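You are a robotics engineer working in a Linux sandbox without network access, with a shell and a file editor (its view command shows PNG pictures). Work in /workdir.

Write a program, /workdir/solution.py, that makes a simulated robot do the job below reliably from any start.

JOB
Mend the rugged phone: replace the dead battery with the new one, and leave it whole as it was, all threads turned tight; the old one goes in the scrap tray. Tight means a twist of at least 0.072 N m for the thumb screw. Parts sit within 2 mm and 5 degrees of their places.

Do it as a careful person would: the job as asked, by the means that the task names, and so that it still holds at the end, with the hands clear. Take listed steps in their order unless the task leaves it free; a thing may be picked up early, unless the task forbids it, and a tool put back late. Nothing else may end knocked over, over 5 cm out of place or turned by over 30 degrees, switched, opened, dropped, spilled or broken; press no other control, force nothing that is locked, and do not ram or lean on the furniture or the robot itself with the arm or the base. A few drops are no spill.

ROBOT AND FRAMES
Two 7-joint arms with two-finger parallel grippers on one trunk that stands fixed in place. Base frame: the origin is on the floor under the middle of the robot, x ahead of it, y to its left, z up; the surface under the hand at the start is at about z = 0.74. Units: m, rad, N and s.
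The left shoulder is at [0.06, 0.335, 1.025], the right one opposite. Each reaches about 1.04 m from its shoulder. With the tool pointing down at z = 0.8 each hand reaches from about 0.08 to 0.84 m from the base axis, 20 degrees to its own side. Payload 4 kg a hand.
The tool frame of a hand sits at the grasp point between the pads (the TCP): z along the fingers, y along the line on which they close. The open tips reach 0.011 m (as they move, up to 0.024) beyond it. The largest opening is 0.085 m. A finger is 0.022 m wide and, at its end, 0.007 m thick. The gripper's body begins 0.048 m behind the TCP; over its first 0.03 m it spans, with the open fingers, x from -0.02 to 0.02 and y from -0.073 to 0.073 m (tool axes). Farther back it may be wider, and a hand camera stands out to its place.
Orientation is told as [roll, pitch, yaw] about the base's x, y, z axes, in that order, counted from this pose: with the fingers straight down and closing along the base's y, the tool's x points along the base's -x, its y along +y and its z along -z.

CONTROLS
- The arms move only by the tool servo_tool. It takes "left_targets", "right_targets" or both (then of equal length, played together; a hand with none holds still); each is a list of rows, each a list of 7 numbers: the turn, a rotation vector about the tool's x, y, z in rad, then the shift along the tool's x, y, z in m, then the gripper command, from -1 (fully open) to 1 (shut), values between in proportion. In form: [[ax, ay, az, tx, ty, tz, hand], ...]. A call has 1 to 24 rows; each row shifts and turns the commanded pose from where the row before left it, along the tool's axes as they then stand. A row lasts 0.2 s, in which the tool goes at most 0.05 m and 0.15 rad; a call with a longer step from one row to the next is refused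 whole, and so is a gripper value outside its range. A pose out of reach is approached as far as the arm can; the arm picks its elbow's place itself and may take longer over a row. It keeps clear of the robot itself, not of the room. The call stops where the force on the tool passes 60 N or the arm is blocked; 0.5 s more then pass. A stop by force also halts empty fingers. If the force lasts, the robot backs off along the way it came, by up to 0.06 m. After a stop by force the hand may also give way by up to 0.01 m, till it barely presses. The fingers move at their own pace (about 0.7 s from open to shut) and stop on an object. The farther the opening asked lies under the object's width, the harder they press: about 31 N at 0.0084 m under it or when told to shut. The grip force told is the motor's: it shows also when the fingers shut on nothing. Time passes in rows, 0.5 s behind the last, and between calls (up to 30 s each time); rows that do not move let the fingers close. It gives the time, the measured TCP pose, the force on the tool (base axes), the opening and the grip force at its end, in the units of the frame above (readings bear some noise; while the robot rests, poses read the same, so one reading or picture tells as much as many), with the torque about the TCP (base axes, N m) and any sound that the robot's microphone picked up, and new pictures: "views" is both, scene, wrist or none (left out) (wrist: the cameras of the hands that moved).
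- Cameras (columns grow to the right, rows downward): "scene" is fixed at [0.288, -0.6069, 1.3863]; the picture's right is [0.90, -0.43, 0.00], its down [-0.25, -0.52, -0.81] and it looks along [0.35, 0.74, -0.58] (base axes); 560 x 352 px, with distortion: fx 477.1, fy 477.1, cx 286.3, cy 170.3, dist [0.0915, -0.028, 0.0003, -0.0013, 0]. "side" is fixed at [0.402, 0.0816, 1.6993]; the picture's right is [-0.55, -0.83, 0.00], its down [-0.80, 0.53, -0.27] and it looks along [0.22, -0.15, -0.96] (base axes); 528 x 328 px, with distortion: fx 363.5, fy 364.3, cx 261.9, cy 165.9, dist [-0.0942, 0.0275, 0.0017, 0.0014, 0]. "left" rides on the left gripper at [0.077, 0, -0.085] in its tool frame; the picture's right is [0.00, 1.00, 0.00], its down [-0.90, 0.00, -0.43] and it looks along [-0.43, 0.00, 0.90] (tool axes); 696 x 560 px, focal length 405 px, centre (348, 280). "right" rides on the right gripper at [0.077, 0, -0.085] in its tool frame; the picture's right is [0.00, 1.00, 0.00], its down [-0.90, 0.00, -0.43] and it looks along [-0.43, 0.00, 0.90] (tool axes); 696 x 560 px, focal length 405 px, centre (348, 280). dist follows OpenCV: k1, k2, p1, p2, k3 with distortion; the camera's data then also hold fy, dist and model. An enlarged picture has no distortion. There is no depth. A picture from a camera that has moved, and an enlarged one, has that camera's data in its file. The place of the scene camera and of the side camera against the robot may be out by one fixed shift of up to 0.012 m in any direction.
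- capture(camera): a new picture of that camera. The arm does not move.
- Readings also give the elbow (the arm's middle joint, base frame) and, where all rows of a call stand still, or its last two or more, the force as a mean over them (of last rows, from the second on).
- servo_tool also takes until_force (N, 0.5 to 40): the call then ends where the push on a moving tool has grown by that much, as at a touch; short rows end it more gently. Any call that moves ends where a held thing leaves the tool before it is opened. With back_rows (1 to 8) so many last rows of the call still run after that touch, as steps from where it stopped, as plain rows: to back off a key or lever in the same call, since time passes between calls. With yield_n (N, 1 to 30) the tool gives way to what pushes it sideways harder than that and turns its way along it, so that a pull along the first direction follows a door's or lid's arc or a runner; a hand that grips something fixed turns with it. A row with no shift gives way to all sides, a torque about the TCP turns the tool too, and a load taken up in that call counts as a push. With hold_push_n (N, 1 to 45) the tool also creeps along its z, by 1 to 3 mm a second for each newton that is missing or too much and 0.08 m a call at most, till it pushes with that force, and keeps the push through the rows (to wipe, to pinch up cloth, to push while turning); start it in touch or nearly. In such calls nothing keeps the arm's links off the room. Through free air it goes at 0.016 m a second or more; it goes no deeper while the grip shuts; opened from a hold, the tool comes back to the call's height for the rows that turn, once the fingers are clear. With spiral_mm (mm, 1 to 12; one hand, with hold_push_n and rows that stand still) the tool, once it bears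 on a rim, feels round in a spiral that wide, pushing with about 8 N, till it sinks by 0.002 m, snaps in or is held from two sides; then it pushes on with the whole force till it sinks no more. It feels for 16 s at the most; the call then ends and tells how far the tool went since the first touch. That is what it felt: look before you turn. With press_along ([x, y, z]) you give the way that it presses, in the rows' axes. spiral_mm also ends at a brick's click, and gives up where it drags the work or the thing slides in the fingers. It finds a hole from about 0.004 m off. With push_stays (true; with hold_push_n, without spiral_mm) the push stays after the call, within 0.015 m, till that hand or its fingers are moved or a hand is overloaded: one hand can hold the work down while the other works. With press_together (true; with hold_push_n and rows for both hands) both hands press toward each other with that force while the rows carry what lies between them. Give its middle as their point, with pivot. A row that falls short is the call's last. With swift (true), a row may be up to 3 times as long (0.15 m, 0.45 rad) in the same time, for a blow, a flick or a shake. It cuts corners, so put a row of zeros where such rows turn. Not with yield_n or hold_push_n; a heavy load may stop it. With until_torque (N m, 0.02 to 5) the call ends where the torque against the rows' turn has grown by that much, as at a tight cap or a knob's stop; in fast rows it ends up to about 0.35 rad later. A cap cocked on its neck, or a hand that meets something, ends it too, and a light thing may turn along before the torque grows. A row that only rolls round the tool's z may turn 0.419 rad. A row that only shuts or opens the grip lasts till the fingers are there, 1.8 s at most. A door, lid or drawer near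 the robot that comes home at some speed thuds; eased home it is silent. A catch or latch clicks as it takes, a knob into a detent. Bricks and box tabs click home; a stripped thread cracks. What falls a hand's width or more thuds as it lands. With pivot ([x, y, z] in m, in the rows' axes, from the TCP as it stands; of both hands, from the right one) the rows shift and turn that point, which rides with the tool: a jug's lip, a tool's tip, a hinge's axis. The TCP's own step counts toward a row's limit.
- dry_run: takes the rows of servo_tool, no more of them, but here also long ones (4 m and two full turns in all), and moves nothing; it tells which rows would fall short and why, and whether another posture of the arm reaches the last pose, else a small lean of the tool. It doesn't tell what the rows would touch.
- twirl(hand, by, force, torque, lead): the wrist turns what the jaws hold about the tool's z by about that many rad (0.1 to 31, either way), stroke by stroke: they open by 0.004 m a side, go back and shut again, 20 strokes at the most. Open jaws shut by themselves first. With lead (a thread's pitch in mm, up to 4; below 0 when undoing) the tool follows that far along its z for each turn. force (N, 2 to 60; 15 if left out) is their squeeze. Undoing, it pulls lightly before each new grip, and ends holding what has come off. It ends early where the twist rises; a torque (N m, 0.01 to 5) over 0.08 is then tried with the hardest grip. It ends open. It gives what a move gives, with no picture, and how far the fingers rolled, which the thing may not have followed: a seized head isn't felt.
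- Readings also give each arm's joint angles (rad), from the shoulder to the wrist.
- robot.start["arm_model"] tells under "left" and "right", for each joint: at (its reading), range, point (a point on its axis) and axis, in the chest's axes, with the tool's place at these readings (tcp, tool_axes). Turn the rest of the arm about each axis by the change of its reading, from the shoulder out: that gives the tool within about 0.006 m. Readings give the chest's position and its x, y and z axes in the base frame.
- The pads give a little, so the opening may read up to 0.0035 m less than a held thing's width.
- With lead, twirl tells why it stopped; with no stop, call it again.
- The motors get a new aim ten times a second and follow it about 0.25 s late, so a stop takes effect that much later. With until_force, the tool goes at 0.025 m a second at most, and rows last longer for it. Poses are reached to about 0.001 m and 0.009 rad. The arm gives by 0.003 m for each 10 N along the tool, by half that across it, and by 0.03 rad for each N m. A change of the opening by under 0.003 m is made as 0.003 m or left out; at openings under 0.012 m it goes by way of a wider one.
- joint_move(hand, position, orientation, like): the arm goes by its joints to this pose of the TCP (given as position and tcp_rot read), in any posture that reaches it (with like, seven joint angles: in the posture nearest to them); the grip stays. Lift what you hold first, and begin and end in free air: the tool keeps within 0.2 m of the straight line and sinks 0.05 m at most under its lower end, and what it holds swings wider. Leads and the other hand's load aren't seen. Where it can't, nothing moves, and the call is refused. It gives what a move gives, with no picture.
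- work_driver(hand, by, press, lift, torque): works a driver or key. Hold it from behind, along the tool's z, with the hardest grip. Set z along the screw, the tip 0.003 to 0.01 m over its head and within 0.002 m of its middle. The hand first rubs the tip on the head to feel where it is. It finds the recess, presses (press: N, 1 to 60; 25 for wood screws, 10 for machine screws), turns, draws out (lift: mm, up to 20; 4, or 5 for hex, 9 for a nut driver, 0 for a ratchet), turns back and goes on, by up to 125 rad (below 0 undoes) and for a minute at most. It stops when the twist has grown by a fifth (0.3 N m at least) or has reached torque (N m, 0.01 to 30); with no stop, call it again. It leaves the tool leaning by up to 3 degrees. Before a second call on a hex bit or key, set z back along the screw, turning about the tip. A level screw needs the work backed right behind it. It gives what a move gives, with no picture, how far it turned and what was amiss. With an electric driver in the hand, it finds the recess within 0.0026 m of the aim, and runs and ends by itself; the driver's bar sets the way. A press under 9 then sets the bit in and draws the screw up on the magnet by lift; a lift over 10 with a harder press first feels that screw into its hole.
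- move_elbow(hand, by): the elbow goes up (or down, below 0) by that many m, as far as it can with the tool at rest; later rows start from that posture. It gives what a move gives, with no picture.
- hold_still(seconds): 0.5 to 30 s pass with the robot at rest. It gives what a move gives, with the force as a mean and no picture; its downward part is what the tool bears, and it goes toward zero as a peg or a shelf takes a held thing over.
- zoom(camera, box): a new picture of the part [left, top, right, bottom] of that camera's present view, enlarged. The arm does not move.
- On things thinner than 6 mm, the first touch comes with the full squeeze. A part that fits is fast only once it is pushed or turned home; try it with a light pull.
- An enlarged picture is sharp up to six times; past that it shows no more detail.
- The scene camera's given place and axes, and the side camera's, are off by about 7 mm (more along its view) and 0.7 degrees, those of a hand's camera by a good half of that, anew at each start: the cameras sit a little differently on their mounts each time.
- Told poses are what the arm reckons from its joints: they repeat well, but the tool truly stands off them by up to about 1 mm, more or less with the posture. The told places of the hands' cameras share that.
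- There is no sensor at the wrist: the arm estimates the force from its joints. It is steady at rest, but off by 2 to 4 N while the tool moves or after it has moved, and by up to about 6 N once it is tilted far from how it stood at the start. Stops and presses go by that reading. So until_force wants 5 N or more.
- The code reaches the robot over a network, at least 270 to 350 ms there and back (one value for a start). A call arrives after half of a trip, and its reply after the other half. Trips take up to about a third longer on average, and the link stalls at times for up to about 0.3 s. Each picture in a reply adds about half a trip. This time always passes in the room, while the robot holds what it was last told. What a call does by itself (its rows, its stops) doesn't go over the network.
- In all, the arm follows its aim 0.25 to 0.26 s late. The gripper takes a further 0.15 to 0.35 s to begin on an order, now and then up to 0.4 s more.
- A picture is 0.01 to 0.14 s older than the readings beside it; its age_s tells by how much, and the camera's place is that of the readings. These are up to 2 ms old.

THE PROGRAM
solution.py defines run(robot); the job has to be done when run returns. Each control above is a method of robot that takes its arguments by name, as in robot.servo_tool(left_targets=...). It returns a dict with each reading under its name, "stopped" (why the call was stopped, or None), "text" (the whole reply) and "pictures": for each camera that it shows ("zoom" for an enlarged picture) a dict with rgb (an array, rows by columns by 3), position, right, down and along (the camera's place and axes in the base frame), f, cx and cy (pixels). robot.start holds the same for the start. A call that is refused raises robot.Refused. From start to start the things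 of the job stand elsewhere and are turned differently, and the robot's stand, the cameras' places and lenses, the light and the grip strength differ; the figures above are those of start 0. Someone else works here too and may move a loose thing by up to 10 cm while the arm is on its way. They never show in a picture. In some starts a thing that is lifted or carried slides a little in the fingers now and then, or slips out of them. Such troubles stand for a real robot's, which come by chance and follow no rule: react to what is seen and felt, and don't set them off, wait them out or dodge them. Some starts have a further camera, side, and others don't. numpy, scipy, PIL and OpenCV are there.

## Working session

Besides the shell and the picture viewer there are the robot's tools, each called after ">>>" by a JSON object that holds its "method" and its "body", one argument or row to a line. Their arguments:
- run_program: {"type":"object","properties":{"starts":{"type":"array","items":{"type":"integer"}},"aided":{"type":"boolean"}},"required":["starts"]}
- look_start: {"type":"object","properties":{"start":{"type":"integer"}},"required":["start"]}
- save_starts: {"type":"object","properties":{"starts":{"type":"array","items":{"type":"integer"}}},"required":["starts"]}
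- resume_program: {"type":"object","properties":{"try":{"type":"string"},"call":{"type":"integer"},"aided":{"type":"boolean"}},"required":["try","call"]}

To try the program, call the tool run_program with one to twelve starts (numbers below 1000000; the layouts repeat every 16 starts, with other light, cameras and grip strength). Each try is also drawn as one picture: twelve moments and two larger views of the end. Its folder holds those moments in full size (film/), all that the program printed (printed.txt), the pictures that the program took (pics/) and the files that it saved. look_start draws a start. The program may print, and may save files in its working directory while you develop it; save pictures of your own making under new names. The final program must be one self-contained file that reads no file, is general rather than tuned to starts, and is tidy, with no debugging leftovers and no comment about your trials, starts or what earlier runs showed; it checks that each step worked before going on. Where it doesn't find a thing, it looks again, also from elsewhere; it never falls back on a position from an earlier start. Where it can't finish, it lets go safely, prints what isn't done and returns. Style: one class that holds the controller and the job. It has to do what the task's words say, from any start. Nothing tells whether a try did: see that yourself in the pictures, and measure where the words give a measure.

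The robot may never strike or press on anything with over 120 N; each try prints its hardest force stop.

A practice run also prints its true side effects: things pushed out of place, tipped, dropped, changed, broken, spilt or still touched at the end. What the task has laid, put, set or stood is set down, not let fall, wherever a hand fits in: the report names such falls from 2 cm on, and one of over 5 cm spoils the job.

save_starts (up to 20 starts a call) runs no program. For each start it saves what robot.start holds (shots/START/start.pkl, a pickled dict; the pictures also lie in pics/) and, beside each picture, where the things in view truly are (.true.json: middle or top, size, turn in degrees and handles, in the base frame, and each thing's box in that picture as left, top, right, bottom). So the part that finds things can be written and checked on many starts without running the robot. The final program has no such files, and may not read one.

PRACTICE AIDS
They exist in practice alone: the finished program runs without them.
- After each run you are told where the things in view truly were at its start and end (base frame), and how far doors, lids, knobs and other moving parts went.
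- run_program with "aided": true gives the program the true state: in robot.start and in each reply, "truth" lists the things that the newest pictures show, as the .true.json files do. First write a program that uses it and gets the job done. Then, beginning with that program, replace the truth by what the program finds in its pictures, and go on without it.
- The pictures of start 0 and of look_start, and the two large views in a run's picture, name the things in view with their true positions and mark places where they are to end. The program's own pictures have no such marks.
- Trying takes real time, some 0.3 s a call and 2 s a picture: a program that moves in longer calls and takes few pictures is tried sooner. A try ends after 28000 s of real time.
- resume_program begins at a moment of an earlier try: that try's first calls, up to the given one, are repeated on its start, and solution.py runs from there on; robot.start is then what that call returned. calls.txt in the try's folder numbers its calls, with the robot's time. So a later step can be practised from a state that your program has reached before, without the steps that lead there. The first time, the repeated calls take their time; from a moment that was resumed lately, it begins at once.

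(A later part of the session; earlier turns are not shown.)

```bash
cd /workdir; sed -n 420,800p job.py
```

```text
    slope = np.hypot(*np.gradient(soft, axis=(0, 1))).max(-1).astype(np.float32)
    ground = np.maximum(colour_map(view.rgb, 'blue'), colour_map(view.rgb, 'table'))
    taken = (sample(slope, pixels, 1) > 0.03) | (sample(ground, pixels) < 0.5)
    other = sample(colour_map(view.rgb, colour), pixels) < 0.5
    window = (int(size[1] / 0.002), int(size[0] / 0.002))
    cost = (cv2.blur(30 * taken + 0.3 * other, window, borderType=cv2.BORDER_REPLICATE)
            + np.linalg.norm(grid[..., :2] - centre[:2], axis=-1))
    spots = []
    for _ in range(count):
        spots.append(grid[np.unravel_index(cost.argmin(), cost.shape)])
        cost[(abs(grid - spots[-1])[..., :2] < 0.85 * np.array(size)).all(-1)] = np.inf
    return spots


def corrected(view, fix):
    return view._replace(camera=view.camera @ frame(*fix))


def calibrate(views, poses, z):
    """The hand camera's mounting error and the cover's pose, from views of its stripes at height z."""
    scale = np.array([1e-3] * 3 + [3e-3] * 3 + [1e-3, 1e-3, 3e-3, 1e-4])
    edges = [find_edges(view, STRIPES, pose, 2) for view, pose in zip(views, poses)]

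    def unpack(unknowns):
        values = unknowns * scale
        outline = STRIPES + np.pad(STRIPES[:, 3:6] * values[9], ((0, 0), (0, 6)))
        return values[:6], frame(*poses[-1][:2, 3] + values[6:8], z, heading(poses[-1]) + values[8]), outline

    def errors(unknowns):
        fix, cover, outline = unpack(unknowns)
        return [misfit(corrected(view, fix), outline, cover, found) for view, found in zip(views, edges)]

    solved = least_squares(lambda unknowns: np.concatenate(errors(unknowns) + [0.1 * unknowns[:6]]),
                           np.zeros(10), loss='soft_l1', f_scale=0.3).x
    return *unpack(solved)[:2], max(np.median(abs(error)) for error in errors(solved))


# ---------------------------------------------------------------------------- the job

class Mender:
    """The controller and the job."""

    def __init__(self, robot):
        self.robot, self.reply = robot, robot.start
        self.opening = {'left': WIDE, 'right': WIDE}
        self.stance, self.aim = {}, {}
        for hand in self.opening:
            self.follow(hand)
        self.camera_fix, self.gains = np.zeros(6), np.ones(3)
        self.phone = frame(0.64, -0.05, NOMINAL_RIM)
        self.places = {}            # where each thing was last seen or put
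        self.spots = []             # free places to put things down
        self.load = None            # the part in the right hand
        self.held = None            # its pose in the hand's frame
        self.undone = {1: 0.0, -1: 0.0}   # turns, for the far and the near screw
        self.head_top = {}          # of each screw when it is tight
        self.snapped = False

    # ------------------------------------------------------------------------ moving

    def hand_pose(self, hand='right'):
        roll, pitch, yaw = self.reply[hand + '_tcp_rot']
        return frame(*self.reply[hand + '_position'], yaw, pitch, roll) @ frame(z=-TIP)

    def follow(self, hand):
        """Goes on from where the hand really is."""
        pose = self.hand_pose(hand)
        self.aim[hand] = pose @ TOOL
        self.stance[hand] = stance_of(pose, np.mean(roll_range(pose[:3, 3])) if hand == 'right' else 1.0)

    def play(self, steps, hand='right', **options):
        """Runs (stance, opening) pairs as rows; tells whether the arm got through them all."""
        for first in range(0, len(steps), 24):
            batch, rows = steps[first:first + 24], []
            path = np.array([self.stance[hand]] + [stance for stance, _ in batch])
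            for stance, opening in batch:
                change = np.linalg.inv(self.aim[hand]) @ frame(*stance) @ TOOL
                row = np.r_[Rotation.from_matrix(change[:3, :3]).as_rotvec(), change[:3, 3]]
                row = np.where(abs(row) < [3e-4] * 3 + [1e-4] * 3, 0, row.round(4))
                change[:3, :3], change[:3, 3] = Rotation.from_rotvec(row[:3]).as_matrix(), row[3:]
                self.aim[hand] = self.aim[hand] @ change
                rows.append([*row.tolist(), float(np.clip(1 - 2 * opening / WIDE, -1, 1))])
            self.stance[hand], self.opening[hand] = batch[-1]
            self.reply = self.robot.servo_tool(**{hand + '_targets': rows}, **options)
            self.snapped |= any(text.startswith('heard') and 'snap' in text for text in self.reply['text'].splitlines())
            stopped = self.reply['stopped'] or ('out of reach' if 'out of reach' in self.reply['text'] else '')
            if stopped:
                self.follow(hand)
            if "row's line" in stopped:
                way = np.linspace(path[:-1], path[1:], 200).reshape(-1, 6)
                distance = np.linalg.norm((way - self.stance[hand]) * np.repeat([1, 0.2], 3), axis=1)
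                self.stance[hand] = way[distance.argmin()]
                self.aim[hand] = frame(*self.stance[hand]) @ TOOL
            if self.load and ('left the tool' in stopped or self.reply['right_width'] < self.opening['right'] + 0.004):
                self.lose_load()
            if stopped:
                return False
        return True

    def trim(self, share):
        """Lets the next rows make up for a share of the right hand's level error."""
        self.aim['right'][:2, 3] += share * (self.reply['right_position'] - self.aim['right'][:3, 3])[:2]

    def move(self, *path, hand='right', opening=None, step=0.04, turn=0.14, **options):
        """Goes through stances in straight lines, and comes to rest at each."""
        opening = self.opening[hand] if opening is None else opening
        stances = []
        for start, goal in zip((self.stance[hand], *path), path):
            if abs(goal - start).max() > 1e-4 or goal is path[-1]:
                stances += line(start, goal, step, turn) + [goal]
        if hand == 'right':
            stances = [drawn_in(stance) for stance in stances]
        return self.play([(stance, opening) for stance in stances], hand, **options)

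    def headroom(self, stance):
        """How far a stance lies above the height at which the hand and its load clear the things on the table."""
        if not self.load:
            return stance[2] - self.phone[2, 3] - 0.035
        corners = [(x, y, -1) for x in (-0.5, 0.5) for y in (-0.5, 0.5)] * np.array(self.load.size)
        return placed(frame(*stance) @ self.held, corners)[:, 2].min() - self.phone[2, 3] - CARRY

    def travel(self, goal, opening=None, exact=True):
        """Takes the right hand to a stance by a way that clears the things on the table."""
        path = [stance + up(max(0, -self.headroom(stance))) for stance in (self.stance['right'], goal)] + [goal]
        pace = {} if self.load else dict(step=0.05, turn=0.42, swift=True)
        if not self.move(*path, opening=opening, **pace) and (exact or self.reply['stopped']):
            raise Trouble('the right hand did not get through: ' + (self.reply['stopped'] or 'out of reach'))
        self.aim['right'][:3, 3] += 0.4 * (self.reply['right_position'] - self.aim['right'][:3, 3])

    def swing(self, hand, stance, posture, retries=5):
        """Takes a hand to a stance by its joints, into a given posture; the way is not always found at once."""
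        try:
            self.reply = self.robot.joint_move(hand=hand, position=(frame(*stance) @ TOOL)[:3, 3].tolist(),
                                               orientation=[0.0, float(stance[4]), float(stance[3])], like=posture)
        except self.robot.Refused:
            if not retries:
                raise
            return self.swing(hand, stance, posture, retries - 1)
        self.follow(hand)
        if self.reply['stopped']:
            raise Trouble(f'the {hand} hand did not get through: ' + self.reply['stopped'])

    def rise(self, height, step=0.004, hand='right'):
        return self.move(self.stance[hand] + up(height), hand=hand, step=step)

    def grip(self, opening, hand='right'):
        self.play([(self.stance[hand], opening)], hand)
        return self.reply[hand + '_width']

    def touch(self, target, normal=(0, 0, 1), hand='right'):
        """Lowers the hand onto something that should stop it at a point; gives how high above that it ends."""
        gap = np.inf
        for _ in range(4):
            here = self.stance[hand]
            goal = here + up((target - here[:3]) @ normal - 0.009, normal)
            free = self.play([(stance, self.opening[hand]) for stance in line(here, goal, 0.0018)], hand, until_force=6)
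            before, gap = gap, (self.hand_pose(hand)[:3, 3] - target) @ normal
            if free or gap < 0.001 or gap > before - 0.0004:
                break
        return gap

    def feel(self, point, yaw=-PI, push=False, doubt=0.0):
        """The height at which the shut fingertips meet something near a point, whose height may be in doubt."""
        stance = within_reach(point + [0, 0, 0.012], yaw) + up(-0.012)
        stance[:3] -= 0.008 * np.sign(stance[4]) * frame(yaw=yaw)[:3, 0] + [0, 0, tip_rise(0, stance[4])]
        self.travel(stance + up(0.007 + doubt), 0.0)
        self.touch(stance[:3] - [0, 0, doubt])
        if push:
            self.push()
        height = point[2] + self.hand_pose()[2, 3] - stance[2]
        self.rise(0.01)
        return height

    def push(self):
        """Pushes down firmly on what the right hand touches, and eases off again."""
        self.move(self.stance['right'] + up(-0.027), step=0.002, until_force=32)
        self.rise(self.hand_pose()[2, 3] - self.stance['right'][2])

    def bear_down(self, stances, force, hand='right', **options):
        """Goes through stances while the shut fingertips press straight down."""
        down = -self.aim[hand][2, :3]
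        self.play([(stance, 0.0) for stance in stances], hand, hold_push_n=force, press_along=down.tolist(), **options)

    # ------------------------------------------------------------------------ looking

    def picture(self):
        shot = self.robot.capture(camera='right')['pictures']['right']
        return corrected(View(np.float32(shot['rgb'] * self.gains), self.hand_pose() @ CAMERA, shot['f'],
                              np.array([shot['cx'], shot['cy']]) - 0.5), self.camera_fix)

    def look(self, point, yaw, height=0.15):
        """A picture of a point, from the empty right hand's camera at a height above it."""
        hand = point + placed(frame(yaw=yaw), CAMERA[:3, 2] * height / CAMERA[2, 2] - CAMERA[:3, 3])
        hand[2] = max(hand[2], self.phone[2, 3] + 0.015)
        self.travel(stance_at(hand, yaw), WIDE, exact=False)
        return self.picture()

    def sweep(self, centre, z):
        """Wide views of a place and then of its surroundings, each with the point that it is aimed at."""
        for dx, dy in ((0, 0), (-0.05, -0.15), (-0.05, 0.15), (-0.2, -0.05), (-0.15, -0.3), (-0.2, 0.2)):
            point = np.array([centre[0] + dx, centre[1] + dy, z])
            yield self.look(point, bearing(point) - 0.4, 0.3), point

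    def grasp_yaw(self, pose, turn):
        low, high = roll_range(pose[:3, 3])
        return nearest_angle(heading(pose) + turn, np.clip(turn, low + PI / 2, high - PI / 2), PI)

    def measure(self, part, guess):
        """A close look at a part near where it should be; gives its pose, or None."""
        view = self.look(guess[:3, 3], self.grasp_yaw(guess, part.turn))
        pose, share = fit(view, part.marks, snap(view, part.marks, guess, 0.004), FLAT)
        if share > 0.85 and tilt(guess) < LEVEL:
            return pose
        grade, pose = recognise(view, part, guess, 0.05)
        return pose if grade > SURE or grade and np.linalg.norm(pose[:2, 3] - guess[:2, 3]) < 0.01 else None

    def leads(self, part, centre):
        """Poses at which a part seems to lie in wide views, on the table or on the phone."""
        rim = self.phone[2, 3]
        for view, point in self.sweep(centre, rim + MAT_Z):
            found = [sighting for around, half, z in ((point, 0.2, rim + MAT_Z + part.size[2]),
                                                      (self.phone[:3, 3], 0.12, rim + 0.004))
                     for sighting in sightings(view, part, frame(*around[:2], z, heading(self.phone)), half)
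                     if sighting[1][0, 3] < self.phone[0, 3] + 0.14]
            yield from sorted(found, key=lambda sighting: -sighting[0])[:2]

    def seek(self, part, centre):
        """Seeks a part in its seat and then all round, until a close look leaves no doubt; else takes the best."""
        self.free_phone()
        pose = self.measure(part, self.seat_of(part)) if self.on_phone(frame(*centre[:2])) else None
        if pose is not None:
            return pose
        best, followed = (0.0, None), []
        for grade, lead in self.leads(part, centre):
            if grade > SURE or all(np.linalg.norm(lead[:2, 3] - place) > 0.015 for place in followed):
                followed.append(lead[:2, 3])
                view = self.look(lead[:3, 3], self.grasp_yaw(lead, part.turn))
                best = max(best, recognise(view, part, lead, 0.05), key=lambda sighting: sighting[0])
            if best[0] > SURE:
                break
        if not best[0]:
            raise Trouble(f'the {part.name} was not found')
        return best[1]

    def find(self, part):
        """A part's pose, by a close look where it was last or else by a search."""
        guess = self.places[part.name]
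        pose = None if np.isnan(guess[2, 3]) else self.measure(part, guess)
        self.places[part.name] = self.seek(part, guess[:3, 3]) if pose is None else pose
        return self.places[part.name]

    def place_of(self, part):
        """Where a part was last seen or put; one that has been lost is sought."""
        return self.find(part) if np.isnan(self.places[part.name][2, 3]) else self.places[part.name]

    def find_area(self, area, z):
        """The pose of the mat or the tray, from a view that is aimed at it."""
        guess = self.places.get(area.name, self.phone)
        for view, point in self.sweep(guess[:3, 3], z):
            score, pose = spot(view, area, point, 0.25, z)[0]
            if score > 0.25 and np.linalg.norm(pose[:2, 3] - point[:2]) > 0.04:
                point = pose[:3, 3]
                score, pose = spot(self.look(point, bearing(point) - 0.4, 0.3), area, point, 0.1, z)[0]
            if score > 0.35:
                self.places[area.name] = pose
                return pose
        raise Trouble(f'the {area.name} was not found')

    def choose_spots(self, part):
        """Looks for free places for a part: on the mat, or for the cover on the table before it."""
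        centre, size, colour = self.places[MAT.name][:3, 3], (max(0.07, part.size[0] + 0.036), 0.07), 'blue'
        if part is COVER:
            centre, size, colour = centre + [-0.19, 0.04, TABLE_Z - MAT_Z], (0.16, 0.11), 'table'
        view = self.look(centre, bearing(centre) - 0.4, 0.26)
        self.spots = free_spots(view, centre, 0.17, centre[2], size, colour, 3)

    def measure_phone(self, yaw):
        """Measures the open phone by its bay and its screw holes; gives the picture."""
        for turn in (0, 0.4, -0.4):
            view = self.look(self.phone[:3, 3], yaw + turn)
            pose, share = fit(view, OPEN_PHONE, snap(view, OPEN_PHONE, self.phone, 0.002, 0.03), FLAT)
            if share > 0.45:
                self.phone = pose
                return view
        raise Trouble('the open phone was not seen in its jig')

    def hole_spacing(self):
        """How far apart the phone's screw holes seem to be; farther when the phone has been raised."""
        view = self.picture()
        far, near = (fit(view, SCREW_HOLE, snap(view, SCREW_HOLE, self.phone @ frame(x), 0.006, 0), FLAT)[0]
                     for x in (SCREW_X, -SCREW_X))
        return np.linalg.norm(far[:3, 3] - near[:3, 3])

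    def phone_swell(self):
        """How much too wide the phone seems to be; more when it has been raised."""
        view = self.picture()
        return sum(slide_along(view, PHONE_SIDES, self.phone, side * self.phone[:3, 1]) or 0.0 for side in (1, -1))

    def seat_of(self, part):
        return self.phone @ frame(part.seat[0], 0, part.seat[1])

    def in_seat(self, part, pose, within=0.003):
        return np.linalg.norm(pose[:3, 3] - self.seat_of(part)[:3, 3]) < within and tilt(pose) < 0.12

    def on_phone(self, pose):
        return inside(pose[:3, 3], self.phone, 0.2, 0.11)

    def find_tray(self):
        return self.find_area(TRAY, self.phone[2, 3] + MAT_Z + TRAY.size[2] / 2)

    def scrapped(self):
        """Looks whether the dead battery lies in the tray."""
        tray, top = self.find_tray(), self.phone[2, 3] + MAT_Z + DEAD_BATTERY.size[2]
        view = self.look(tray[:3, 3], bearing(tray[:3, 3]) - 0.4, 0.2)
        score, pose = spot(view, DEAD_BATTERY, tray[:3, 3], 0.02, top)[0]
        return inside((pose if score > 0.5 else self.find(DEAD_BATTERY))[:3, 3], tray, *TRAY.size[:2])

    def load_offset(self):
        """How far the held part lies off its assumed place along the hand's x; None if it isn't seen."""
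        hand = self.hand_pose()
        return slide_along(self.picture(), self.load.marks, hand @ self.held, hand[:3, 0])

    # ------------------------------------------------------------------------ handling

    def take(self, part, pose, turn, aside=0.0):
        """Grips a part and lifts it a little; tells whether the fingers got hold of it."""
        yaw, rim = self.grasp_yaw(pose, turn), self.phone[2, 3]
        width = part.size[1] if abs(np.cos(turn)) > 0.5 else part.size[0]
        opening, seated, flat = width + 0.009, self.in_seat(part, pose), tilt(pose) < LEVEL
        if flat or seated:
            pose = frame(*pose[:2, 3], (self.seat_of(part) if seated else pose)[2, 3], heading(pose))
        grasp = frame(yaw=yaw - heading(pose)) @ frame(aside)
        if flat or seated:
            leans = [within_reach([*place[:2, 3], rim + 0.02], yaw)[4] for place in (pose, self.seat_of(part))]
            lean = max(leans, key=abs)
        else:
            leans = [lean for lean in np.arange(-0.6, 0.61, 0.02)
                     if stretch(stance_of(pose @ grasp @ frame(pitch=lean), yaw) + up(0.03)) <= REACH]
            if not leans:
                return False
            lean = min(leans, key=abs)
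        grasp = grasp @ frame(pitch=lean)
        top, normal = stance_of(pose @ grasp, yaw), pose[:3, 2]
        ready = top + up(0.007 - tip_rise(opening, lean), normal)
        above = max(0.0, rim + 0.006 - pose[2, 3] - 0.007) + (0.0 if flat else 0.02)
        self.travel(ready + up(above), opening)
        if above < 0.002 or self.move(ready, step=0.005, until_force=8) or self.stance['right'][2] < ready[2] + 0.002:
            gap = self.touch(top[:3] - (part.size[2] + tip_rise(opening, lean)) * normal, normal)
            on_ground = pose[2, 3] - part.size[2] + gap < rim + MAT_Z + 0.0012
            if flat and on_ground and abs(gap) < 0.005:
                sight = placed(frame(yaw=self.grasp_yaw(pose, part.turn)), CAMERA[:3, 2])
                pose[:3, 3] += sight * gap / sight[2]
                top, gap = stance_of(pose @ grasp, yaw), 0.0
            depth = min(part.depth if flat or seated else part.size[2], part.size[2] - gap - 0.0007)
            if depth > 0.0025:
                self.move(top + up(-depth - tip_rise(width, lean), normal), step=0.002)
                if abs(self.grip(width - 0.009) - width) < 0.003:
                    self.lift(part, pose, grasp)
                    return True
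                self.grip(opening)
        self.rise(0.012)
        return False

    def lift(self, part, pose, grasp):
        """Notes how a gripped part sits in the hand, lifts it clear and, if it lay tilted, holds it level."""
        x, _, z = placed(np.linalg.inv(self.hand_pose()), pose[:3, 3])
        self.load, self.held = part, np.linalg.inv(grasp)
        self.held[:3, 3] = x, 0, z
        self.held[0, 3] += self.load_offset() or 0.0
        in_bay = self.on_phone(pose) and pose[2, 3] < self.phone[2, 3] - 0.002
        if part is COVER and self.in_seat(part, pose):
            return self.ease_off()
        if tilt(pose) > 0.12 and self.on_phone(pose):
            uphill = np.array([0, 0, 1]) - pose[2, 2] * pose[:3, 2]
            self.move(self.stance['right'] + up(0.003, uphill / np.linalg.norm(uphill)), step=0.002)
        if (part.name in BATTERIES and in_bay and not self.ease_out(pose)) or not self.pull():
            self.release()
            raise Trouble(f'the {part.name} did not come along')
        if tilt(pose) > LEVEL:
            self.rise(max(0.0, -self.headroom(self.stance['right'])), 0.01)
            self.move(stance_at(self.stance['right'][:3], self.stance['right'][3], stance_of(grasp, 0)[4]))
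```

```bash
cd /workdir; sed -n 800,1165p job.py
```

```text
            self.move(stance_at(self.stance['right'][:3], self.stance['right'][3], stance_of(grasp, 0)[4]))

    def pull(self):
        """Pulls a gripped part upward; tells whether it came free. If it drags the phone along, it goes back."""
        start, height = self.stance['right'], self.hand_pose()[2, 3]
        for asked in (0.008, 0.016, 0.024):
            through = self.move(start + up(asked), step=0.002)
            risen = self.hand_pose()[2, 3] - height
            if through and risen > asked - 0.004:
                return True
            if not through or risen > 0.003:
                break
        self.move(start, step=0.002)
        return False

    def ease_off(self):
        """Raises the gripped cover a little; if the phone comes along, sets it back and frees the screws anew."""
        swell = self.phone_swell()
        self.rise(0.012, 0.002)
        if self.phone_swell() > swell + 0.0008:
            self.rise(-0.012, 0.002)
            self.release()
            for side in self.undone:
                self.undone[side] = FREE_TURNS
                self.run_screw(side, FREE_TURNS - 0.3)
                self.run_screw(side, FREE_TURNS + 0.5)
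            raise Trouble('a screw still held the cover')

    def ease_out(self, pose):
        """Raises a gripped battery past the lip of the bay; tells whether it got there and the phone stayed down."""
        across, spacing, start = self.phone[:3, 1], self.hole_spacing(), self.hand_pose()[2, 3]
        askew = nearest_angle(heading(pose) - heading(self.phone), 0, PI)
        middle = self.stance['right'] - np.r_[across * ((pose - self.phone)[:3, 3] @ across), askew, 0, 0]
        for aside in (0, 0.0008, -0.0008, 0.0016, -0.0016):
            stance = middle + np.r_[aside * across, 0, 0, 0]
            self.move(stance, stance + up(0.005), step=0.002)
            if self.hand_pose()[2, 3] > start + 0.003 and self.hole_spacing() < spacing + 0.001:
                return True
            self.move(stance, step=0.002)
        return False

    def drag(self, part):
        """Wipes across a part to draw it along: on the phone toward its seat, else toward a free place."""
        pose = self.find(part)
        way = ((self.seat_of(part)[:3, 3] if self.on_phone(pose) else self.spots[0]) - pose[:3, 3]) * [1, 1, 0]
        way *= min(part.size[:2]) / 3 / (np.linalg.norm(way) + 1e-9)
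        stance = within_reach(pose[:3, 3] - way, self.grasp_yaw(pose, part.turn))
        self.travel(stance + up(0.012), 0.0)
        self.touch(stance[:3])
        here = self.stance['right']
        self.bear_down([here] * 4 + line(here, here + np.r_[2 * way, 0, 0, 0], 0.002), 8)
        self.rise(0.018)
        self.follow('right')

    def shift(self, part):
        """Takes a part by whichever sides can be gripped, and lays it on a free place."""
        turns = [part.turn] if part is COVER else [part.turn, part.turn + PI / 2]
        if not any(self.take(part, self.find(part), turn, aside) for aside in (0, 0.008, -0.008) for turn in turns):
            self.drag(part)
            raise Trouble(f'the {part.name} could not be gripped')
        self.put_down()

    def fetch(self, part):
        """Takes a part by its proper sides; one that lies badly is first moved to a free place."""
        pose = self.find(part)
        for _ in range(3):
            if tilt(pose) < LEVEL:
                if self.take(part, pose, part.turn):
                    if not self.on_phone(pose):
                        self.spots = [pose[:3, 3] - [0, 0, part.size[2]]] + self.spots
                    return
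                missed, pose = pose, self.find(part)
                if np.linalg.norm(pose[:2, 3] - missed[:2, 3]) > 0.003:
                    continue
            self.choose_spots(part)
            self.shift(part)
            pose = self.find(part)
        raise Trouble(f'the {part.name} could not be gripped')

    def stance_for(self, pose):
        """The stance that brings the held part to a pose."""
        return stance_of(pose @ np.linalg.inv(self.held), -PI + 0.4)

    def carry_over(self, stance):
        self.travel(stance + up(-self.headroom(stance)))

    def lose_load(self):
        part, self.load = self.load, None
        self.places[part.name] = frame(*self.hand_pose()[:2, 3], np.nan)
        raise Trouble(f'the {part.name} slipped out of the fingers')

    def release(self):
        if self.load:
            self.places[self.load.name], self.load = self.hand_pose() @ self.held, None
        self.grip(min(WIDE, self.reply['right_width'] + 0.008))
        self.rise(0.012)

    def put_down(self):
        """Sets the held part down on the first of the chosen places that proves to be free."""
        part = self.load
        for point in self.spots:
            top = point[2] + part.size[2]
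            stance = self.stance_for(frame(*point[:2], top, heading(self.phone)))
            period = PI if self.on_phone(self.hand_pose()) else 2 * PI
            stance[3] = nearest_angle(stance[3], self.stance['right'][3], period)
            self.carry_over(stance)
            self.move(stance + up(0.014))
            if self.touch(stance[:3]) < 0.0055:
                self.release()
                self.places[part.name][2, 3] = min(top, self.places[part.name][2, 3])
                return
        self.release()

    def insert(self, part):
        """Lowers the held part into its seat, and tries round about it where it meets an edge."""
        self.carry_over(self.stance_for(self.seat_of(part)))
        for number, offset in enumerate(SEARCH):
            stance = self.stance_for(self.seat_of(part) @ frame(*offset))
            self.move(stance + up(part.entry + 0.002), step=0.004)
            self.trim(0.6)
            if number % 3 == 0:
                slid = self.load_offset()
                if slid is None or abs(slid) > 0.0005:
                    raise Trouble(f'the {part.name} has slid in the fingers')
            if self.touch(stance[:3]) < 0.0022 + 0.0001 * number:
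                if part.name in CLIPS:
                    self.push()
                if part.name not in CLIPS or self.snapped or self.hand_pose()[2, 3] < stance[2] + 0.0007:
                    return
            self.trim(0.3)
        raise Trouble(f'the {part.name} did not go into its place')

    def stand_aside(self):
        if self.on_phone(self.hand_pose()):
            self.travel(stance_at(self.phone[:3, 3] + [-0.02, -0.17, 0.05], self.stance['right'][3]))

    def hold_phone(self, clip):
        """The left hand holds the phone down next to a clip, leaning out of the right hand's way."""
        self.free_phone()
        self.stand_aside()
        yaw, lean = heading(self.phone) + 2.25, PI / 3
        point = placed(self.phone, [clip.seat[0] - 0.035, 0.031, 0])
        on_rim = stance_at(point - 0.011 * frame(yaw=yaw, pitch=lean)[:3, 0], yaw, lean)
        self.swing('left', on_rim + up(0.08), LEFT_HOLDING)
        if not self.move(on_rim + up(0.012), hand='left') or abs(self.touch(on_rim[:3], hand='left')) > 0.007:
            raise Trouble('the left hand did not find the rim of the phone')
        self.bear_down([self.stance['left']] * 5, 36, 'left', push_stays=True)
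        if self.reply['left_wrist_force'][2] < 15:
            raise Trouble('the left hand does not press on the phone')

    def free_phone(self):
        """Takes the left hand back to its place of rest."""
        if np.linalg.norm(self.stance['left'][:3] - LEFT_REST[:3]) > 0.05:
            self.stand_aside()
            self.rise(max(0.0, self.phone[2, 3] + 0.1 - self.stance['left'][2]), 0.02, 'left')
            self.swing('left', LEFT_REST, LEFT_RESTING)

    # ------------------------------------------------------------------------ the screws

    def screw_point(self, side, height):
        """A point on a screw's axis, at a height above the underside of its head."""
        risen = PITCH * np.clip(self.undone[side], 0, FREE_TURNS)
        return placed(self.seat_of(COVER), [side * SCREW_X, 0, risen + height])

    def screw_stroke(self, side):
        return stroke_on(self.screw_point(side, 0.0012))

    def reach_screw(self, side):
        stances = self.screw_stroke(side)
        middle = stances[len(stances) // 2]
        self.travel(middle + up(0.014), 0.028)
        if not self.move(middle, step=0.004, until_force=8) and self.stance['right'][2] > middle[2] + 0.002:
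            raise Trouble('the fingers met something beside a screw')

    def turn_screw(self, side, goal, squeeze=0.010, **options):
        """One stroke toward a count of turns undone; tells whether the hand got through it."""
        angle = 2 * PI * (goal - self.undone[side])
        stances = self.screw_stroke(side)[::1 if angle > 0 else -1]
        while len(stances) > 2 and abs(stances[-1][3] - stances[1][3]) > abs(angle):
            stances.pop(0)
        start, here = stances[0][3], self.stance['right'][3]
        back = sorted((stance for stance in self.screw_stroke(side) if min(here, start) < stance[3] < max(here, start)),
                      key=lambda stance: abs(stance[3] - here))
        back = back[::2 if stances[0][4] else 1] + [stances[0]] * 2
        self.play([(stance, 0.028) for stance in back] + [(stances[0], squeeze)], swift=True)
        if abs(self.reply['right_width'] - HEAD) > 0.003:
            raise Trouble('the fingers missed a screw')
        push = 0.001 if angle < 0 and self.undone[side] > FREE_TURNS - 1.5 else 0.0     # starts the thread
        through = self.play([(stance + up(PITCH * (stance[3] - start) / (2 * PI) - push), squeeze)
                             for stance in stances[not push:]], **options)
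        self.undone[side] += (self.stance['right'][3] - start) / (2 * PI)
        self.grip(0.028)
        return through

    def run_screw(self, side, goal):
        way = np.sign(goal - self.undone[side])
        self.reach_screw(side)
        while way * (goal - self.undone[side]) > 0:
            if not self.turn_screw(side, goal):
                raise Trouble('a screw could not be turned')

    def count_turns(self, side):
        """Feels by how many turns a screw stands out."""
        top = self.feel(self.screw_point(side, HEAD_HEIGHT))
        self.undone[side] = (top - self.head_top.setdefault(side, top)) / PITCH
        return self.undone[side]

    def undo_screw(self, side):
        """Undoes a screw until it stands loose in the cover."""
        self.count_turns(side)
        for doubt in (1, 2):
            self.run_screw(side, FREE_TURNS + 0.3)
            if self.count_turns(side) > FREE_TURNS - doubt:
                return
        raise Trouble('a screw has not come free')

    def tighten_screw(self, side):
        """Runs a screw down, turns on until the pads slip on its head, and feels for the twist."""
        if not -2 < self.count_turns(side) < 8:
            raise Trouble('a screw does not stand in the cover')
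        if self.undone[side] > 0.7:
            self.run_screw(side, -0.2)
            if self.count_turns(side) > 1.8:
                raise Trouble('a screw has not gone down')
        self.run_screw(side, min(self.undone[side], 0) - 0.8)
        if all(self.turn_screw(side, self.undone[side] - 0.15, squeeze, until_torque=TIGHT)
               for squeeze in (0.009, 0.008, 0.008, 0.007)):
            raise Trouble('a screw does not get tight')

    # ------------------------------------------------------------------------ the steps

    def get_ready(self):
        """Brings both arms from whatever posture they have into the one that the job needs."""
        self.swing('left', LEFT_REST, LEFT_RESTING)
        self.grip(0.0, 'left')
        self.swing('right', RIGHT_READY, RIGHT_WORKING)

    def survey(self):
        """Finds the phone, calibrates the hand's camera on the cover, and feels the cover's height."""
        for view, point in self.sweep(self.phone[:3, 3], NOMINAL_RIM):
            cover = recognise(view, COVER, frame(*point + [0, 0, COVER.seat[1]]), 0.2)[1]
            if cover is not None:
                break
        else:
            raise Trouble('the phone was not found')
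        self.gains = self.gains * white_balance(view.rgb)
        mat = spot(view, MAT, cover[:3, 3], 0.3, NOMINAL_RIM + MAT_Z)[0][1]
        views, poses = [], []
        for dx, dy, yaw, height in SURVEY:
            view = self.look(cover[:3, 3] + [dx, dy, 0], yaw, height)
            seen = recognise(view, COVER, cover, 0.02)[1]
            if seen is not None:
                views.append(view)
                poses.append(fit(view, STRIPES, seen, FREE)[0])
        if len(views) < len(SURVEY) - 2:
            raise Trouble('the cover was not seen clearly')
        top = self.feel(np.mean(poses, 0)[:3, 3], doubt=0.012)
        fix, cover, error = calibrate(views, poses, top)
        if error > 5:
            raise Trouble('the views of the cover do not agree')
        self.camera_fix = self.camera_fix + fix
        self.phone = cover @ frame(z=-COVER.seat[1])
        mat[2, 3] = self.phone[2, 3] + MAT_Z
        self.places = {part.name: self.seat_of(part) for part in (COVER, BRACKET, CONNECTOR, DEAD_BATTERY)}
        self.places[MAT.name], self.places[NEW_BATTERY.name] = mat, frame(*mat[:2, 3], np.nan)

    def remove(self, part):
        """Takes a part off the phone and lays it aside."""
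        if self.on_phone(self.place_of(part)):
            self.choose_spots(part)
            if part.name in CLIPS and self.in_seat(part, self.places[part.name]):
                self.hold_phone(part)
            self.shift(part)
            if self.on_phone(self.find(part)):
                raise Trouble(f'the {part.name} still lies on the phone')

    def scrap_battery(self):
        """Sets the dead battery down in the scrap tray."""
        self.free_phone()
        if self.in_seat(DEAD_BATTERY, self.places[DEAD_BATTERY.name]):
            self.find_tray()
            self.measure_phone(DEAD_BATTERY.turn)
        elif self.scrapped():
            return
        self.fetch(DEAD_BATTERY)
        tray = self.places[TRAY.name]
        point = [*tray[:2, 3], self.phone[2, 3] + 0.019]
        square = within_reach(point, nearest_angle(heading(tray), self.stance['right'][3], PI / 2))
        stance = square if abs(square[4]) < 0.1 else within_reach(point, bearing(point) - PI)
        self.carry_over(stance)
        stance[2] += MAT_Z - CARRY - self.headroom(stance)      # its lowest corner on the tray's floor
        self.move(stance + up(0.02))
        if self.touch(stance[:3]) > 0.012:
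            raise Trouble('the dead battery met something above the floor of the tray')
        self.release()
        if not self.scrapped():
            raise Trouble('the dead battery is not in the tray')

    def install(self, part):
        """Puts a part in its place in the phone, and presses a clip till it snaps."""
        if not self.on_phone(self.place_of(part)):
            self.measure_phone(part.turn)
        elif part.name in CLIPS and self.in_seat(part, self.places[part.name]):
            self.hold_phone(part)
        self.fetch(part)
        self.snapped = False
        self.insert(part)
        self.release()
        self.free_phone()
        top = self.seat_of(part)[:3, 3]
        if part.name in CLIPS and not self.snapped:
            if self.feel(top, part.turn, push=True) > top[2] + 0.0007 and not self.snapped:
                raise Trouble(f'the {part.name} has not snapped home')
        pose = self.find(part)
        if not self.in_seat(part, pose, 0.0035 if self.snapped else 0.002):
            raise Trouble(f'the {part.name} does not sit in its place')
        if part is COVER:
            self.phone = frame(*pose[:2, 3], self.phone[2, 3], heading(pose))

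    def clear_hands(self):
        self.free_phone()
        self.travel(stance_at(self.phone[:3, 3] + [-0.25, -0.05, 0.25], -0.5 * PI), WIDE, exact=False)

    def attempt(self, step, *arguments):
        """Does a step; after trouble it lets go safely and tries again. Tells whether it is done."""
        for _ in range(8):
            try:
                step(*arguments)
                return True
            except (Trouble, self.robot.Refused) as trouble:
                print(f'Trouble: {trouble}.')
                self.let_go()
        return False

    def let_go(self):
        """Frees the right hand: what it holds is set down first."""
        for action in (self.put_down, self.release) if self.load else (self.release,):
            try:
                self.follow('right')
                return action()
            except (Trouble, self.robot.Refused) as trouble:
                print(f'Trouble: {trouble}.')

    def steps(self):
        screws = {'far': 1, 'near': -1}
        return [('get the arms ready', self.get_ready), ('find the phone', self.survey),
                *[(f'undo the {name} screw', self.undo_screw, side) for name, side in screws.items()],
                *[(f'take off the {part.name}', self.remove, part) for part in (COVER, BRACKET, CONNECTOR)],
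                ('scrap the dead battery', self.scrap_battery),
                *[(f'put in the {part.name}', self.install, part) for part in (NEW_BATTERY, CONNECTOR, BRACKET, COVER)],
                *[(f'tighten the {name} screw', self.tighten_screw, side) for name, side in screws.items()]]

    def work(self):
        steps = self.steps()
        while steps and self.attempt(*steps[0][1:]):
            steps.pop(0)
        self.attempt(self.clear_hands)
        print('Not done: ' + ', '.join(step[0] for step in steps) + '.' if steps else 'The phone is mended.')


def run(robot):
    Mender(robot).work()
```

```bash
cd /workdir; cat harness.py; echo ------; cat chaos.py; echo ------; cat ed.py; echo -----; cat stub.py; echo ----; cat solution.py; echo; ls runs | tail -30
```

```text
import numpy as np, pickle, json, functools, time, traceback, sys
import job
from job import *
np.set_printoptions(precision=4,suppress=True,linewidth=200)
LOG=[]
def log(*a):
    with open('log.txt','a') as f: f.write(' '.join(str(x) for x in a)+'\n')
def sp(T): return None if T is None else f'({T[0,3]:.4f},{T[1,3]:.4f},{T[2,3]:.4f})y{np.degrees(heading(T)):.1f}t{np.degrees(tilt(T)):.1f}'
def show(x):
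    if isinstance(x,Part): return x.name
    if isinstance(x,View): return 'view'
    if isinstance(x,np.ndarray) and x.shape==(4,4): return sp(x)
    if isinstance(x,np.ndarray) and x.ndim>1: return f'arr{x.shape}'
    if isinstance(x,(float,np.floating)): return f'{x:.4f}'
    if isinstance(x,(list,tuple)): return '['+', '.join(show(i) for i in x[:4])+(' ..%d'%len(x) if len(x)>4 else '')+']'
    return str(x)
class Wrap:
    def __init__(s,robot,n=0): s.r=robot; s.start=robot.start; s.Refused=robot.Refused; s.n=n; s.m=None; s.tr=None
    def __getattr__(s,name):
        def f(**k):
            r=getattr(s.r,name)(**k); s.n+=1
            if r.get('truth'): s.tr=r['truth']
            if name in('capture','zoom'): log(f'      [{s.n}] {name}'); return r
            h='left' if 'left_targets' in k or k.get('hand')=='left' else 'right'
            extra=[l[:130] for l in r['text'].split('\n') if not l.startswith(('left_','right_','chest','clock','stopped','right joints','left joints','stops so far'))]
            rows=k.get(h+'_targets',[]); o={a:b for a,b in k.items() if 'targets' not in a and a not in('swift','press_along')}
            e=(np.array(r[h+'_position'])-s.m.aim[h][:3,3])*1e3
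            log(f"      [{s.n}] {h[0]}{len(rows)} {o or ''} t={r['clock']} p={r[h+'_position']} e={e.round(1)} r={r[h+'_tcp_rot']} F={r[h+'_wrist_force']} Tz={r[h+'_ft_torque'][2]} w={r[h+'_width']} g={r[h+'_gripper_force']}",('elb=%s j7=%s'%(r['left_elbow'],r['left_joint angles'][6]) if h=='left' else ''),(r['stopped'] or '').replace('the force on the tool changed by as much as was asked','FORCE').replace('stopped in ','').replace('; the commanded pose is now the measured pose','')[:160],extra or '')
            return r
        return f
def trace(obj,name,method=True):
    f=getattr(obj,name)
    @functools.wraps(f)
    def g(*a,**k):
        args=', '.join(show(x) for x in (a[1:] if method else a))[:70]
        if method and name not in('see_load','touch'): log(f'  >{name}({args})')
        t=time.process_time()
        r=f(*a,**k)
        if r is not None or not method: log(f'    {name}({args}) = {show(r)}'+('' if method else f' cpu{time.process_time()-t:.1f}'))
        return r
    setattr(obj,name,g)
SKIP={'leads','hand_pose','phone_is_held','follow','play','move','travel','rise','grip','picture','look','sweep','grasp_yaw','seat_of','in_seat','on_phone','stance_for','carry_over','viewpoint','holding_path','screw_stroke','stand_aside','steps','work','trim','attempt','place_of','screw_point','headroom'}
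def instrument():
    for n,f in list(vars(Mender).items()):
        if callable(f) and not n.startswith('_') and n not in SKIP: trace(Mender,n)
    for n in('recognise','sightings','calibrate','free_spots'): trace(job,n,False)
def save(m,tag):
    d={k:v for k,v in m.__dict__.items() if k not in('robot','reply')}
    d['load']=d['load'] and d['load'].name
    pickle.dump((m.robot.n,d),open(f'ck_{tag}.pkl','wb')); log(f'=== checkpoint {tag} call {m.robot.n} t={m.reply["clock"]}')
def begin(robot,ck=None):
    instrument(); w=Wrap(robot)
    m=Mender(w); w.m=m
    if ck:
        w.n,d=pickle.load(open(ck,'rb')); m.__dict__.update(d)
        dev=np.linalg.norm(robot.start['right_position']-m.aim['right'][:3,3]); log('resume deviation',dev)
        if dev>0.003: print('DIVERGED',dev)
        m.follow('right')
        m.load={p.name:p for p in(COVER,BRACKET,CONNECTOR,NEW_BATTERY,DEAD_BATTERY)}.get(d['load'])
    return m
def truth(m,*names):
    for t in m.robot.tr or []:
        if any(n in t['name'] for n in names): log('    TRUTH',*[v for k,v in t.items() if k not in('box','size')])

def full(robot,ck=None,first=0,last=99):
    m=begin(robot,ck)
    import builtins
    job.print=lambda *a:(builtins.print(m.reply['clock'],*a),log('!!!',*a))
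    steps=m.steps()
    for i,st in enumerate(steps):
        if i<first or i>last: continue
        log('#### STEP',i,st[0],m.reply['clock'])
        if not m.attempt(*st[1:]): print('FAILED',st[0]); break
        save(m,str(i))
    else: print('ALL DONE')
    m.attempt(m.clear_hands)
    return m
------
import harness, builtins, os
from harness import *
def full(robot,odds,ck=None,first=0,last=11,most=2):
    rng=np.random.default_rng(int(abs(robot.start['right_position'][0]*1e4+robot.start['left_position'][1]*1e7+robot.start['right_position'][2]*1e5))+int(os.environ.get('SEED',0)))
    count={}
    plain=Mender.carry_over
    def carry_over(m,stance):
        part=m.load; key=(part.name,m.stepno)
        if count.get(key,0)<most and rng.random()<odds.get(part.name,0):
            count[key]=count.get(key,0)+1
            f=float(np.clip(rng.uniform(-0.25,1.25),0,1))
            here=m.stance['right']; s=here+f*(stance-here)
            R=frame(yaw=s[3])[:3,:3]
            s[:3]+=R@[rng.normal(0,0.003),rng.uniform(-0.014,0.014),0]
            s[3:]+=[rng.normal(0,0.04),rng.normal(0,0.04),rng.normal(0,0.08)]
            s=s+up(-m.headroom(s))
            m.travel(s)
            m.load=None; m.grip(min(WIDE,m.reply['right_width']+0.012)); m.load=part
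            m.robot.capture(camera='right')
            t=[(x['centre'],x['yaw'],x['tilt']) for x in m.robot.tr or [] if part.name.split()[-1] in x['name'].split()[-1] and (part.name not in BATTERIES or part.name==x['name']) or (part is COVER and 'screw' in x['name'])]
            t=[(list((np.array(c)-m.phone[:3,3]).round(3).tolist()),y,tl) for c,y,tl in t]
            log('DROP',m.robot.n,part.name,f'f={f:.2f}',t)
            m.lose_load()
        plain(m,stance)
    Mender.carry_over=carry_over
    m=begin(robot,ck)
    job.print=lambda *a:log('!!!',*a)
    for i,st in enumerate(m.steps()):
        if i<first or i>last: continue
        m.stepno=i
        log('#### STEP',i,st[0],m.reply['clock'])
        if not m.attempt(*st[1:]): print('FAILED',st[0]); break
        save(m,str(i))
    else: print('ALL DONE')
    m.attempt(m.clear_hands)
------
class Ed:
    def __init__(s,f='/workdir/job.py'): s.f=f; s.s=open(f).read()
    def rep(s,a,b):
        assert s.s.count(a)==1,(s.s.count(a),a); s.s=s.s.replace(a,b)
    def between(s,a,b,new):
        i=s.s.index(a); j=s.s.index(b,i) if b else len(s.s); s.s=s.s[:i]+new+s.s[j:]
    def save(s): compile(s.s,s.f,'exec'); open(s.f,'w').write(s.s)
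-----
import sys; sys.path.insert(0,'/workdir')
import harness
def run(robot): harness.full(robot)
----
import sys; sys.path.insert(0,'/workdir')
import chaos, harness
from harness import *
def run(robot):
    rng=np.random.default_rng(int(abs(robot.start['right_position'][0]*1e5)))
    plain=Mender.install; seen=set()
    def install(m,part):
        if part.name not in seen and not np.isnan(m.places[part.name][2,3]):
            seen.add(part.name); a=rng.uniform(0,2*PI); d=rng.uniform(0.04,0.1)
            p=m.places[part.name]; q=frame(p[0,3]+d*np.cos(a),p[1,3]+d*np.sin(a),p[2,3],heading(p)+rng.uniform(-0.6,0.6))
            if not m.on_phone(q): m.places[part.name]=q; log('MOVED',part.name,sp(p),sp(q))
        plain(m,part)
    Mender.install=install
    chaos.full(robot,{'bracket':0.5,'connector':0.5,'new battery':0.25,'dead battery':0.25},most=1)

076_start216
076_start217
076_start218
076_start219
077_start0
077_start133
077_start150
077_start17
077_start2
077_start209
077_start22
077_start28
077_start3
077_start4
077_start8
077_start9
078_start209
079_start209
080_start15
080_start16
080_start2
080_start209
080_start22
080_start27
080_start28
080_start29
080_start3
080_start4
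080_start8
080_start9
```

```bash
cd /workdir; ls runs/080_start3 runs/080_start9; grep -n -E "####|!!!|===|take\(|drag" runs/080_start3/log.txt | cut -c1-200 | head -50; echo; grep -n -E "####|!!!|===" runs/080_start9/log.txt | cut -c1-200 | tail -24
```

```text
runs/080_start3:
calls.txt
ck_0.pkl
ck_1.pkl
ck_10.pkl
ck_2.pkl
ck_3.pkl
ck_4.pkl
ck_5.pkl
ck_6.pkl
ck_7.pkl
ck_8.pkl
ck_9.pkl
film
film.png
log.txt
pics
printed.txt
solution.py

runs/080_start9:
calls.txt
ck_0.pkl
ck_1.pkl
ck_10.pkl
ck_2.pkl
ck_3.pkl
ck_4.pkl
ck_5.pkl
ck_6.pkl
ck_7.pkl
ck_8.pkl
ck_9.pkl
film
film.png
log.txt
pics
printed.txt
solution.py
1:#### STEP 0 get the arms ready 0.0
8:=== checkpoint 0 call 3 t=14.8
9:#### STEP 1 find the phone 14.8
67:=== checkpoint 1 call 31 t=72.3
68:#### STEP 2 undo the far screw 72.3
120:=== checkpoint 2 call 57 t=171.9
121:#### STEP 3 undo the near screw 171.9
173:=== checkpoint 3 call 83 t=265.2
174:#### STEP 4 take off the cover 265.2
187:  >take(cover, (0.6183,-0.1195,0.7745)y-0.0t0.0, -3.1416, 0)
206:    take(cover, (0.6183,-0.1195,0.7745)y-0.0t0.0, -3.1416, 0) = True
210:!!! Trouble: the cover slipped out of the fingers.
229:=== checkpoint 4 call 103 t=308.0
230:#### STEP 5 take off the bracket 308.0
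252:  >take(bracket, (0.6064,-0.1189,0.7687)y0.0t0.0, -4.7124, 0)
265:    take(bracket, (0.6064,-0.1189,0.7687)y0.0t0.0, -4.7124, 0) = True
280:=== checkpoint 5 call 124 t=356.6
281:#### STEP 6 take off the connector 356.6
306:  >take(connector, (0.6462,-0.1195,0.7687)y-0.0t0.0, -3.1416, 0)
320:    take(connector, (0.6462,-0.1195,0.7687)y-0.0t0.0, -3.1416, 0) = True
327:!!! Trouble: the connector slipped out of the fingers.
349:=== checkpoint 6 call 152 t=426.2
350:#### STEP 7 scrap the dead battery 426.2
372:  >take(dead battery, (0.6104,-0.1197,0.7636)y0.0t0.0, -1.5708)
395:    take(dead battery, (0.6104,-0.1197,0.7636)y0.0t0.0, -1.5708) = True
413:=== checkpoint 7 call 179 t=474.7
414:#### STEP 8 put in the new battery 474.7
440:  >take(new battery, (0.6631,-0.3315,0.7504)y33.6t0.0, -1.5708)
454:    take(new battery, (0.6631,-0.3315,0.7504)y33.6t0.0, -1.5708) = True
473:=== checkpoint 8 call 202 t=518.0
474:#### STEP 9 put in the connector 518.0
500:  >take(connector, (0.6267,-0.2502,0.7533)y2.7t0.0, -3.1416)
514:    take(connector, (0.6267,-0.2502,0.7533)y2.7t0.0, -3.1416) = True
521:!!! Trouble: the connector slipped out of the fingers.
560:  >take(connector, (0.6566,-0.1246,0.7769)y0.8t5.9, -3.1416, 0)
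576:    take(connector, (0.6566,-0.1246,0.7769)y0.8t5.9, -3.1416, 0) = True
592:  >take(connector, (0.6380,-0.3230,0.7517)y0.8t0.2, -3.1416)
606:    take(connector, (0.6380,-0.3230,0.7517)y0.8t0.2, -3.1416) = True
629:=== checkpoint 9 call 265 t=627.4
630:#### STEP 10 put in the bracket 627.4
656:  >take(bracket, (0.5913,-0.3538,0.7522)y-0.1t0.0, -4.7124)
670:    take(bracket, (0.5913,-0.3538,0.7522)y-0.1t0.0, -4.7124) = True
702:=== checkpoint 10 call 298 t=688.7
703:#### STEP 11 put in the cover 688.7
742:  >take(cover, (0.5577,-0.1899,0.7596)y-3.5t22.8, -3.1416, 0)
749:    take(cover, (0.5577,-0.1899,0.7596)y-3.5t22.8, -3.1416, 0) = False
758:  >take(cover, (0.5579,-0.1901,0.7596)y-3.6t22.8, -3.1416, 0.0080)
767:    take(cover, (0.5579,-0.1901,0.7596)y-3.6t22.8, -3.1416, 0.0080) = False
776:  >take(cover, (0.5577,-0.1901,0.7595)y-3.6t22.9, -3.1416, -0.0080)
783:    take(cover, (0.5577,-0.1901,0.7595)y-3.6t22.9, -3.1416, -0.0080) = False

257:#### STEP 5 take off the bracket 360.8
307:=== checkpoint 5 call 145 t=410.9
308:#### STEP 6 take off the connector 410.9
354:!!! Trouble: the connector slipped out of the fingers.
376:=== checkpoint 6 call 173 t=485.1
377:#### STEP 7 scrap the dead battery 485.1
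440:=== checkpoint 7 call 200 t=537.2
441:#### STEP 8 put in the new battery 537.2
500:=== checkpoint 8 call 223 t=582.6
501:#### STEP 9 put in the connector 582.6
553:=== checkpoint 9 call 244 t=620.7
554:#### STEP 10 put in the bracket 620.7
601:!!! Trouble: the bracket has slid in the fingers.
672:!!! Trouble: the bracket slipped out of the fingers.
739:=== checkpoint 10 call 322 t=781.4
740:#### STEP 11 put in the cover 781.4
784:!!! Trouble: the cover slipped out of the fingers.
890:!!! Trouble: the cover could not be gripped.
978:!!! Trouble: the cover could not be gripped.
1066:!!! Trouble: the cover could not be gripped.
1154:!!! Trouble: the cover could not be gripped.
1242:!!! Trouble: the cover could not be gripped.
1330:!!! Trouble: the cover could not be gripped.
1420:!!! Trouble: the cover could not be gripped.
```

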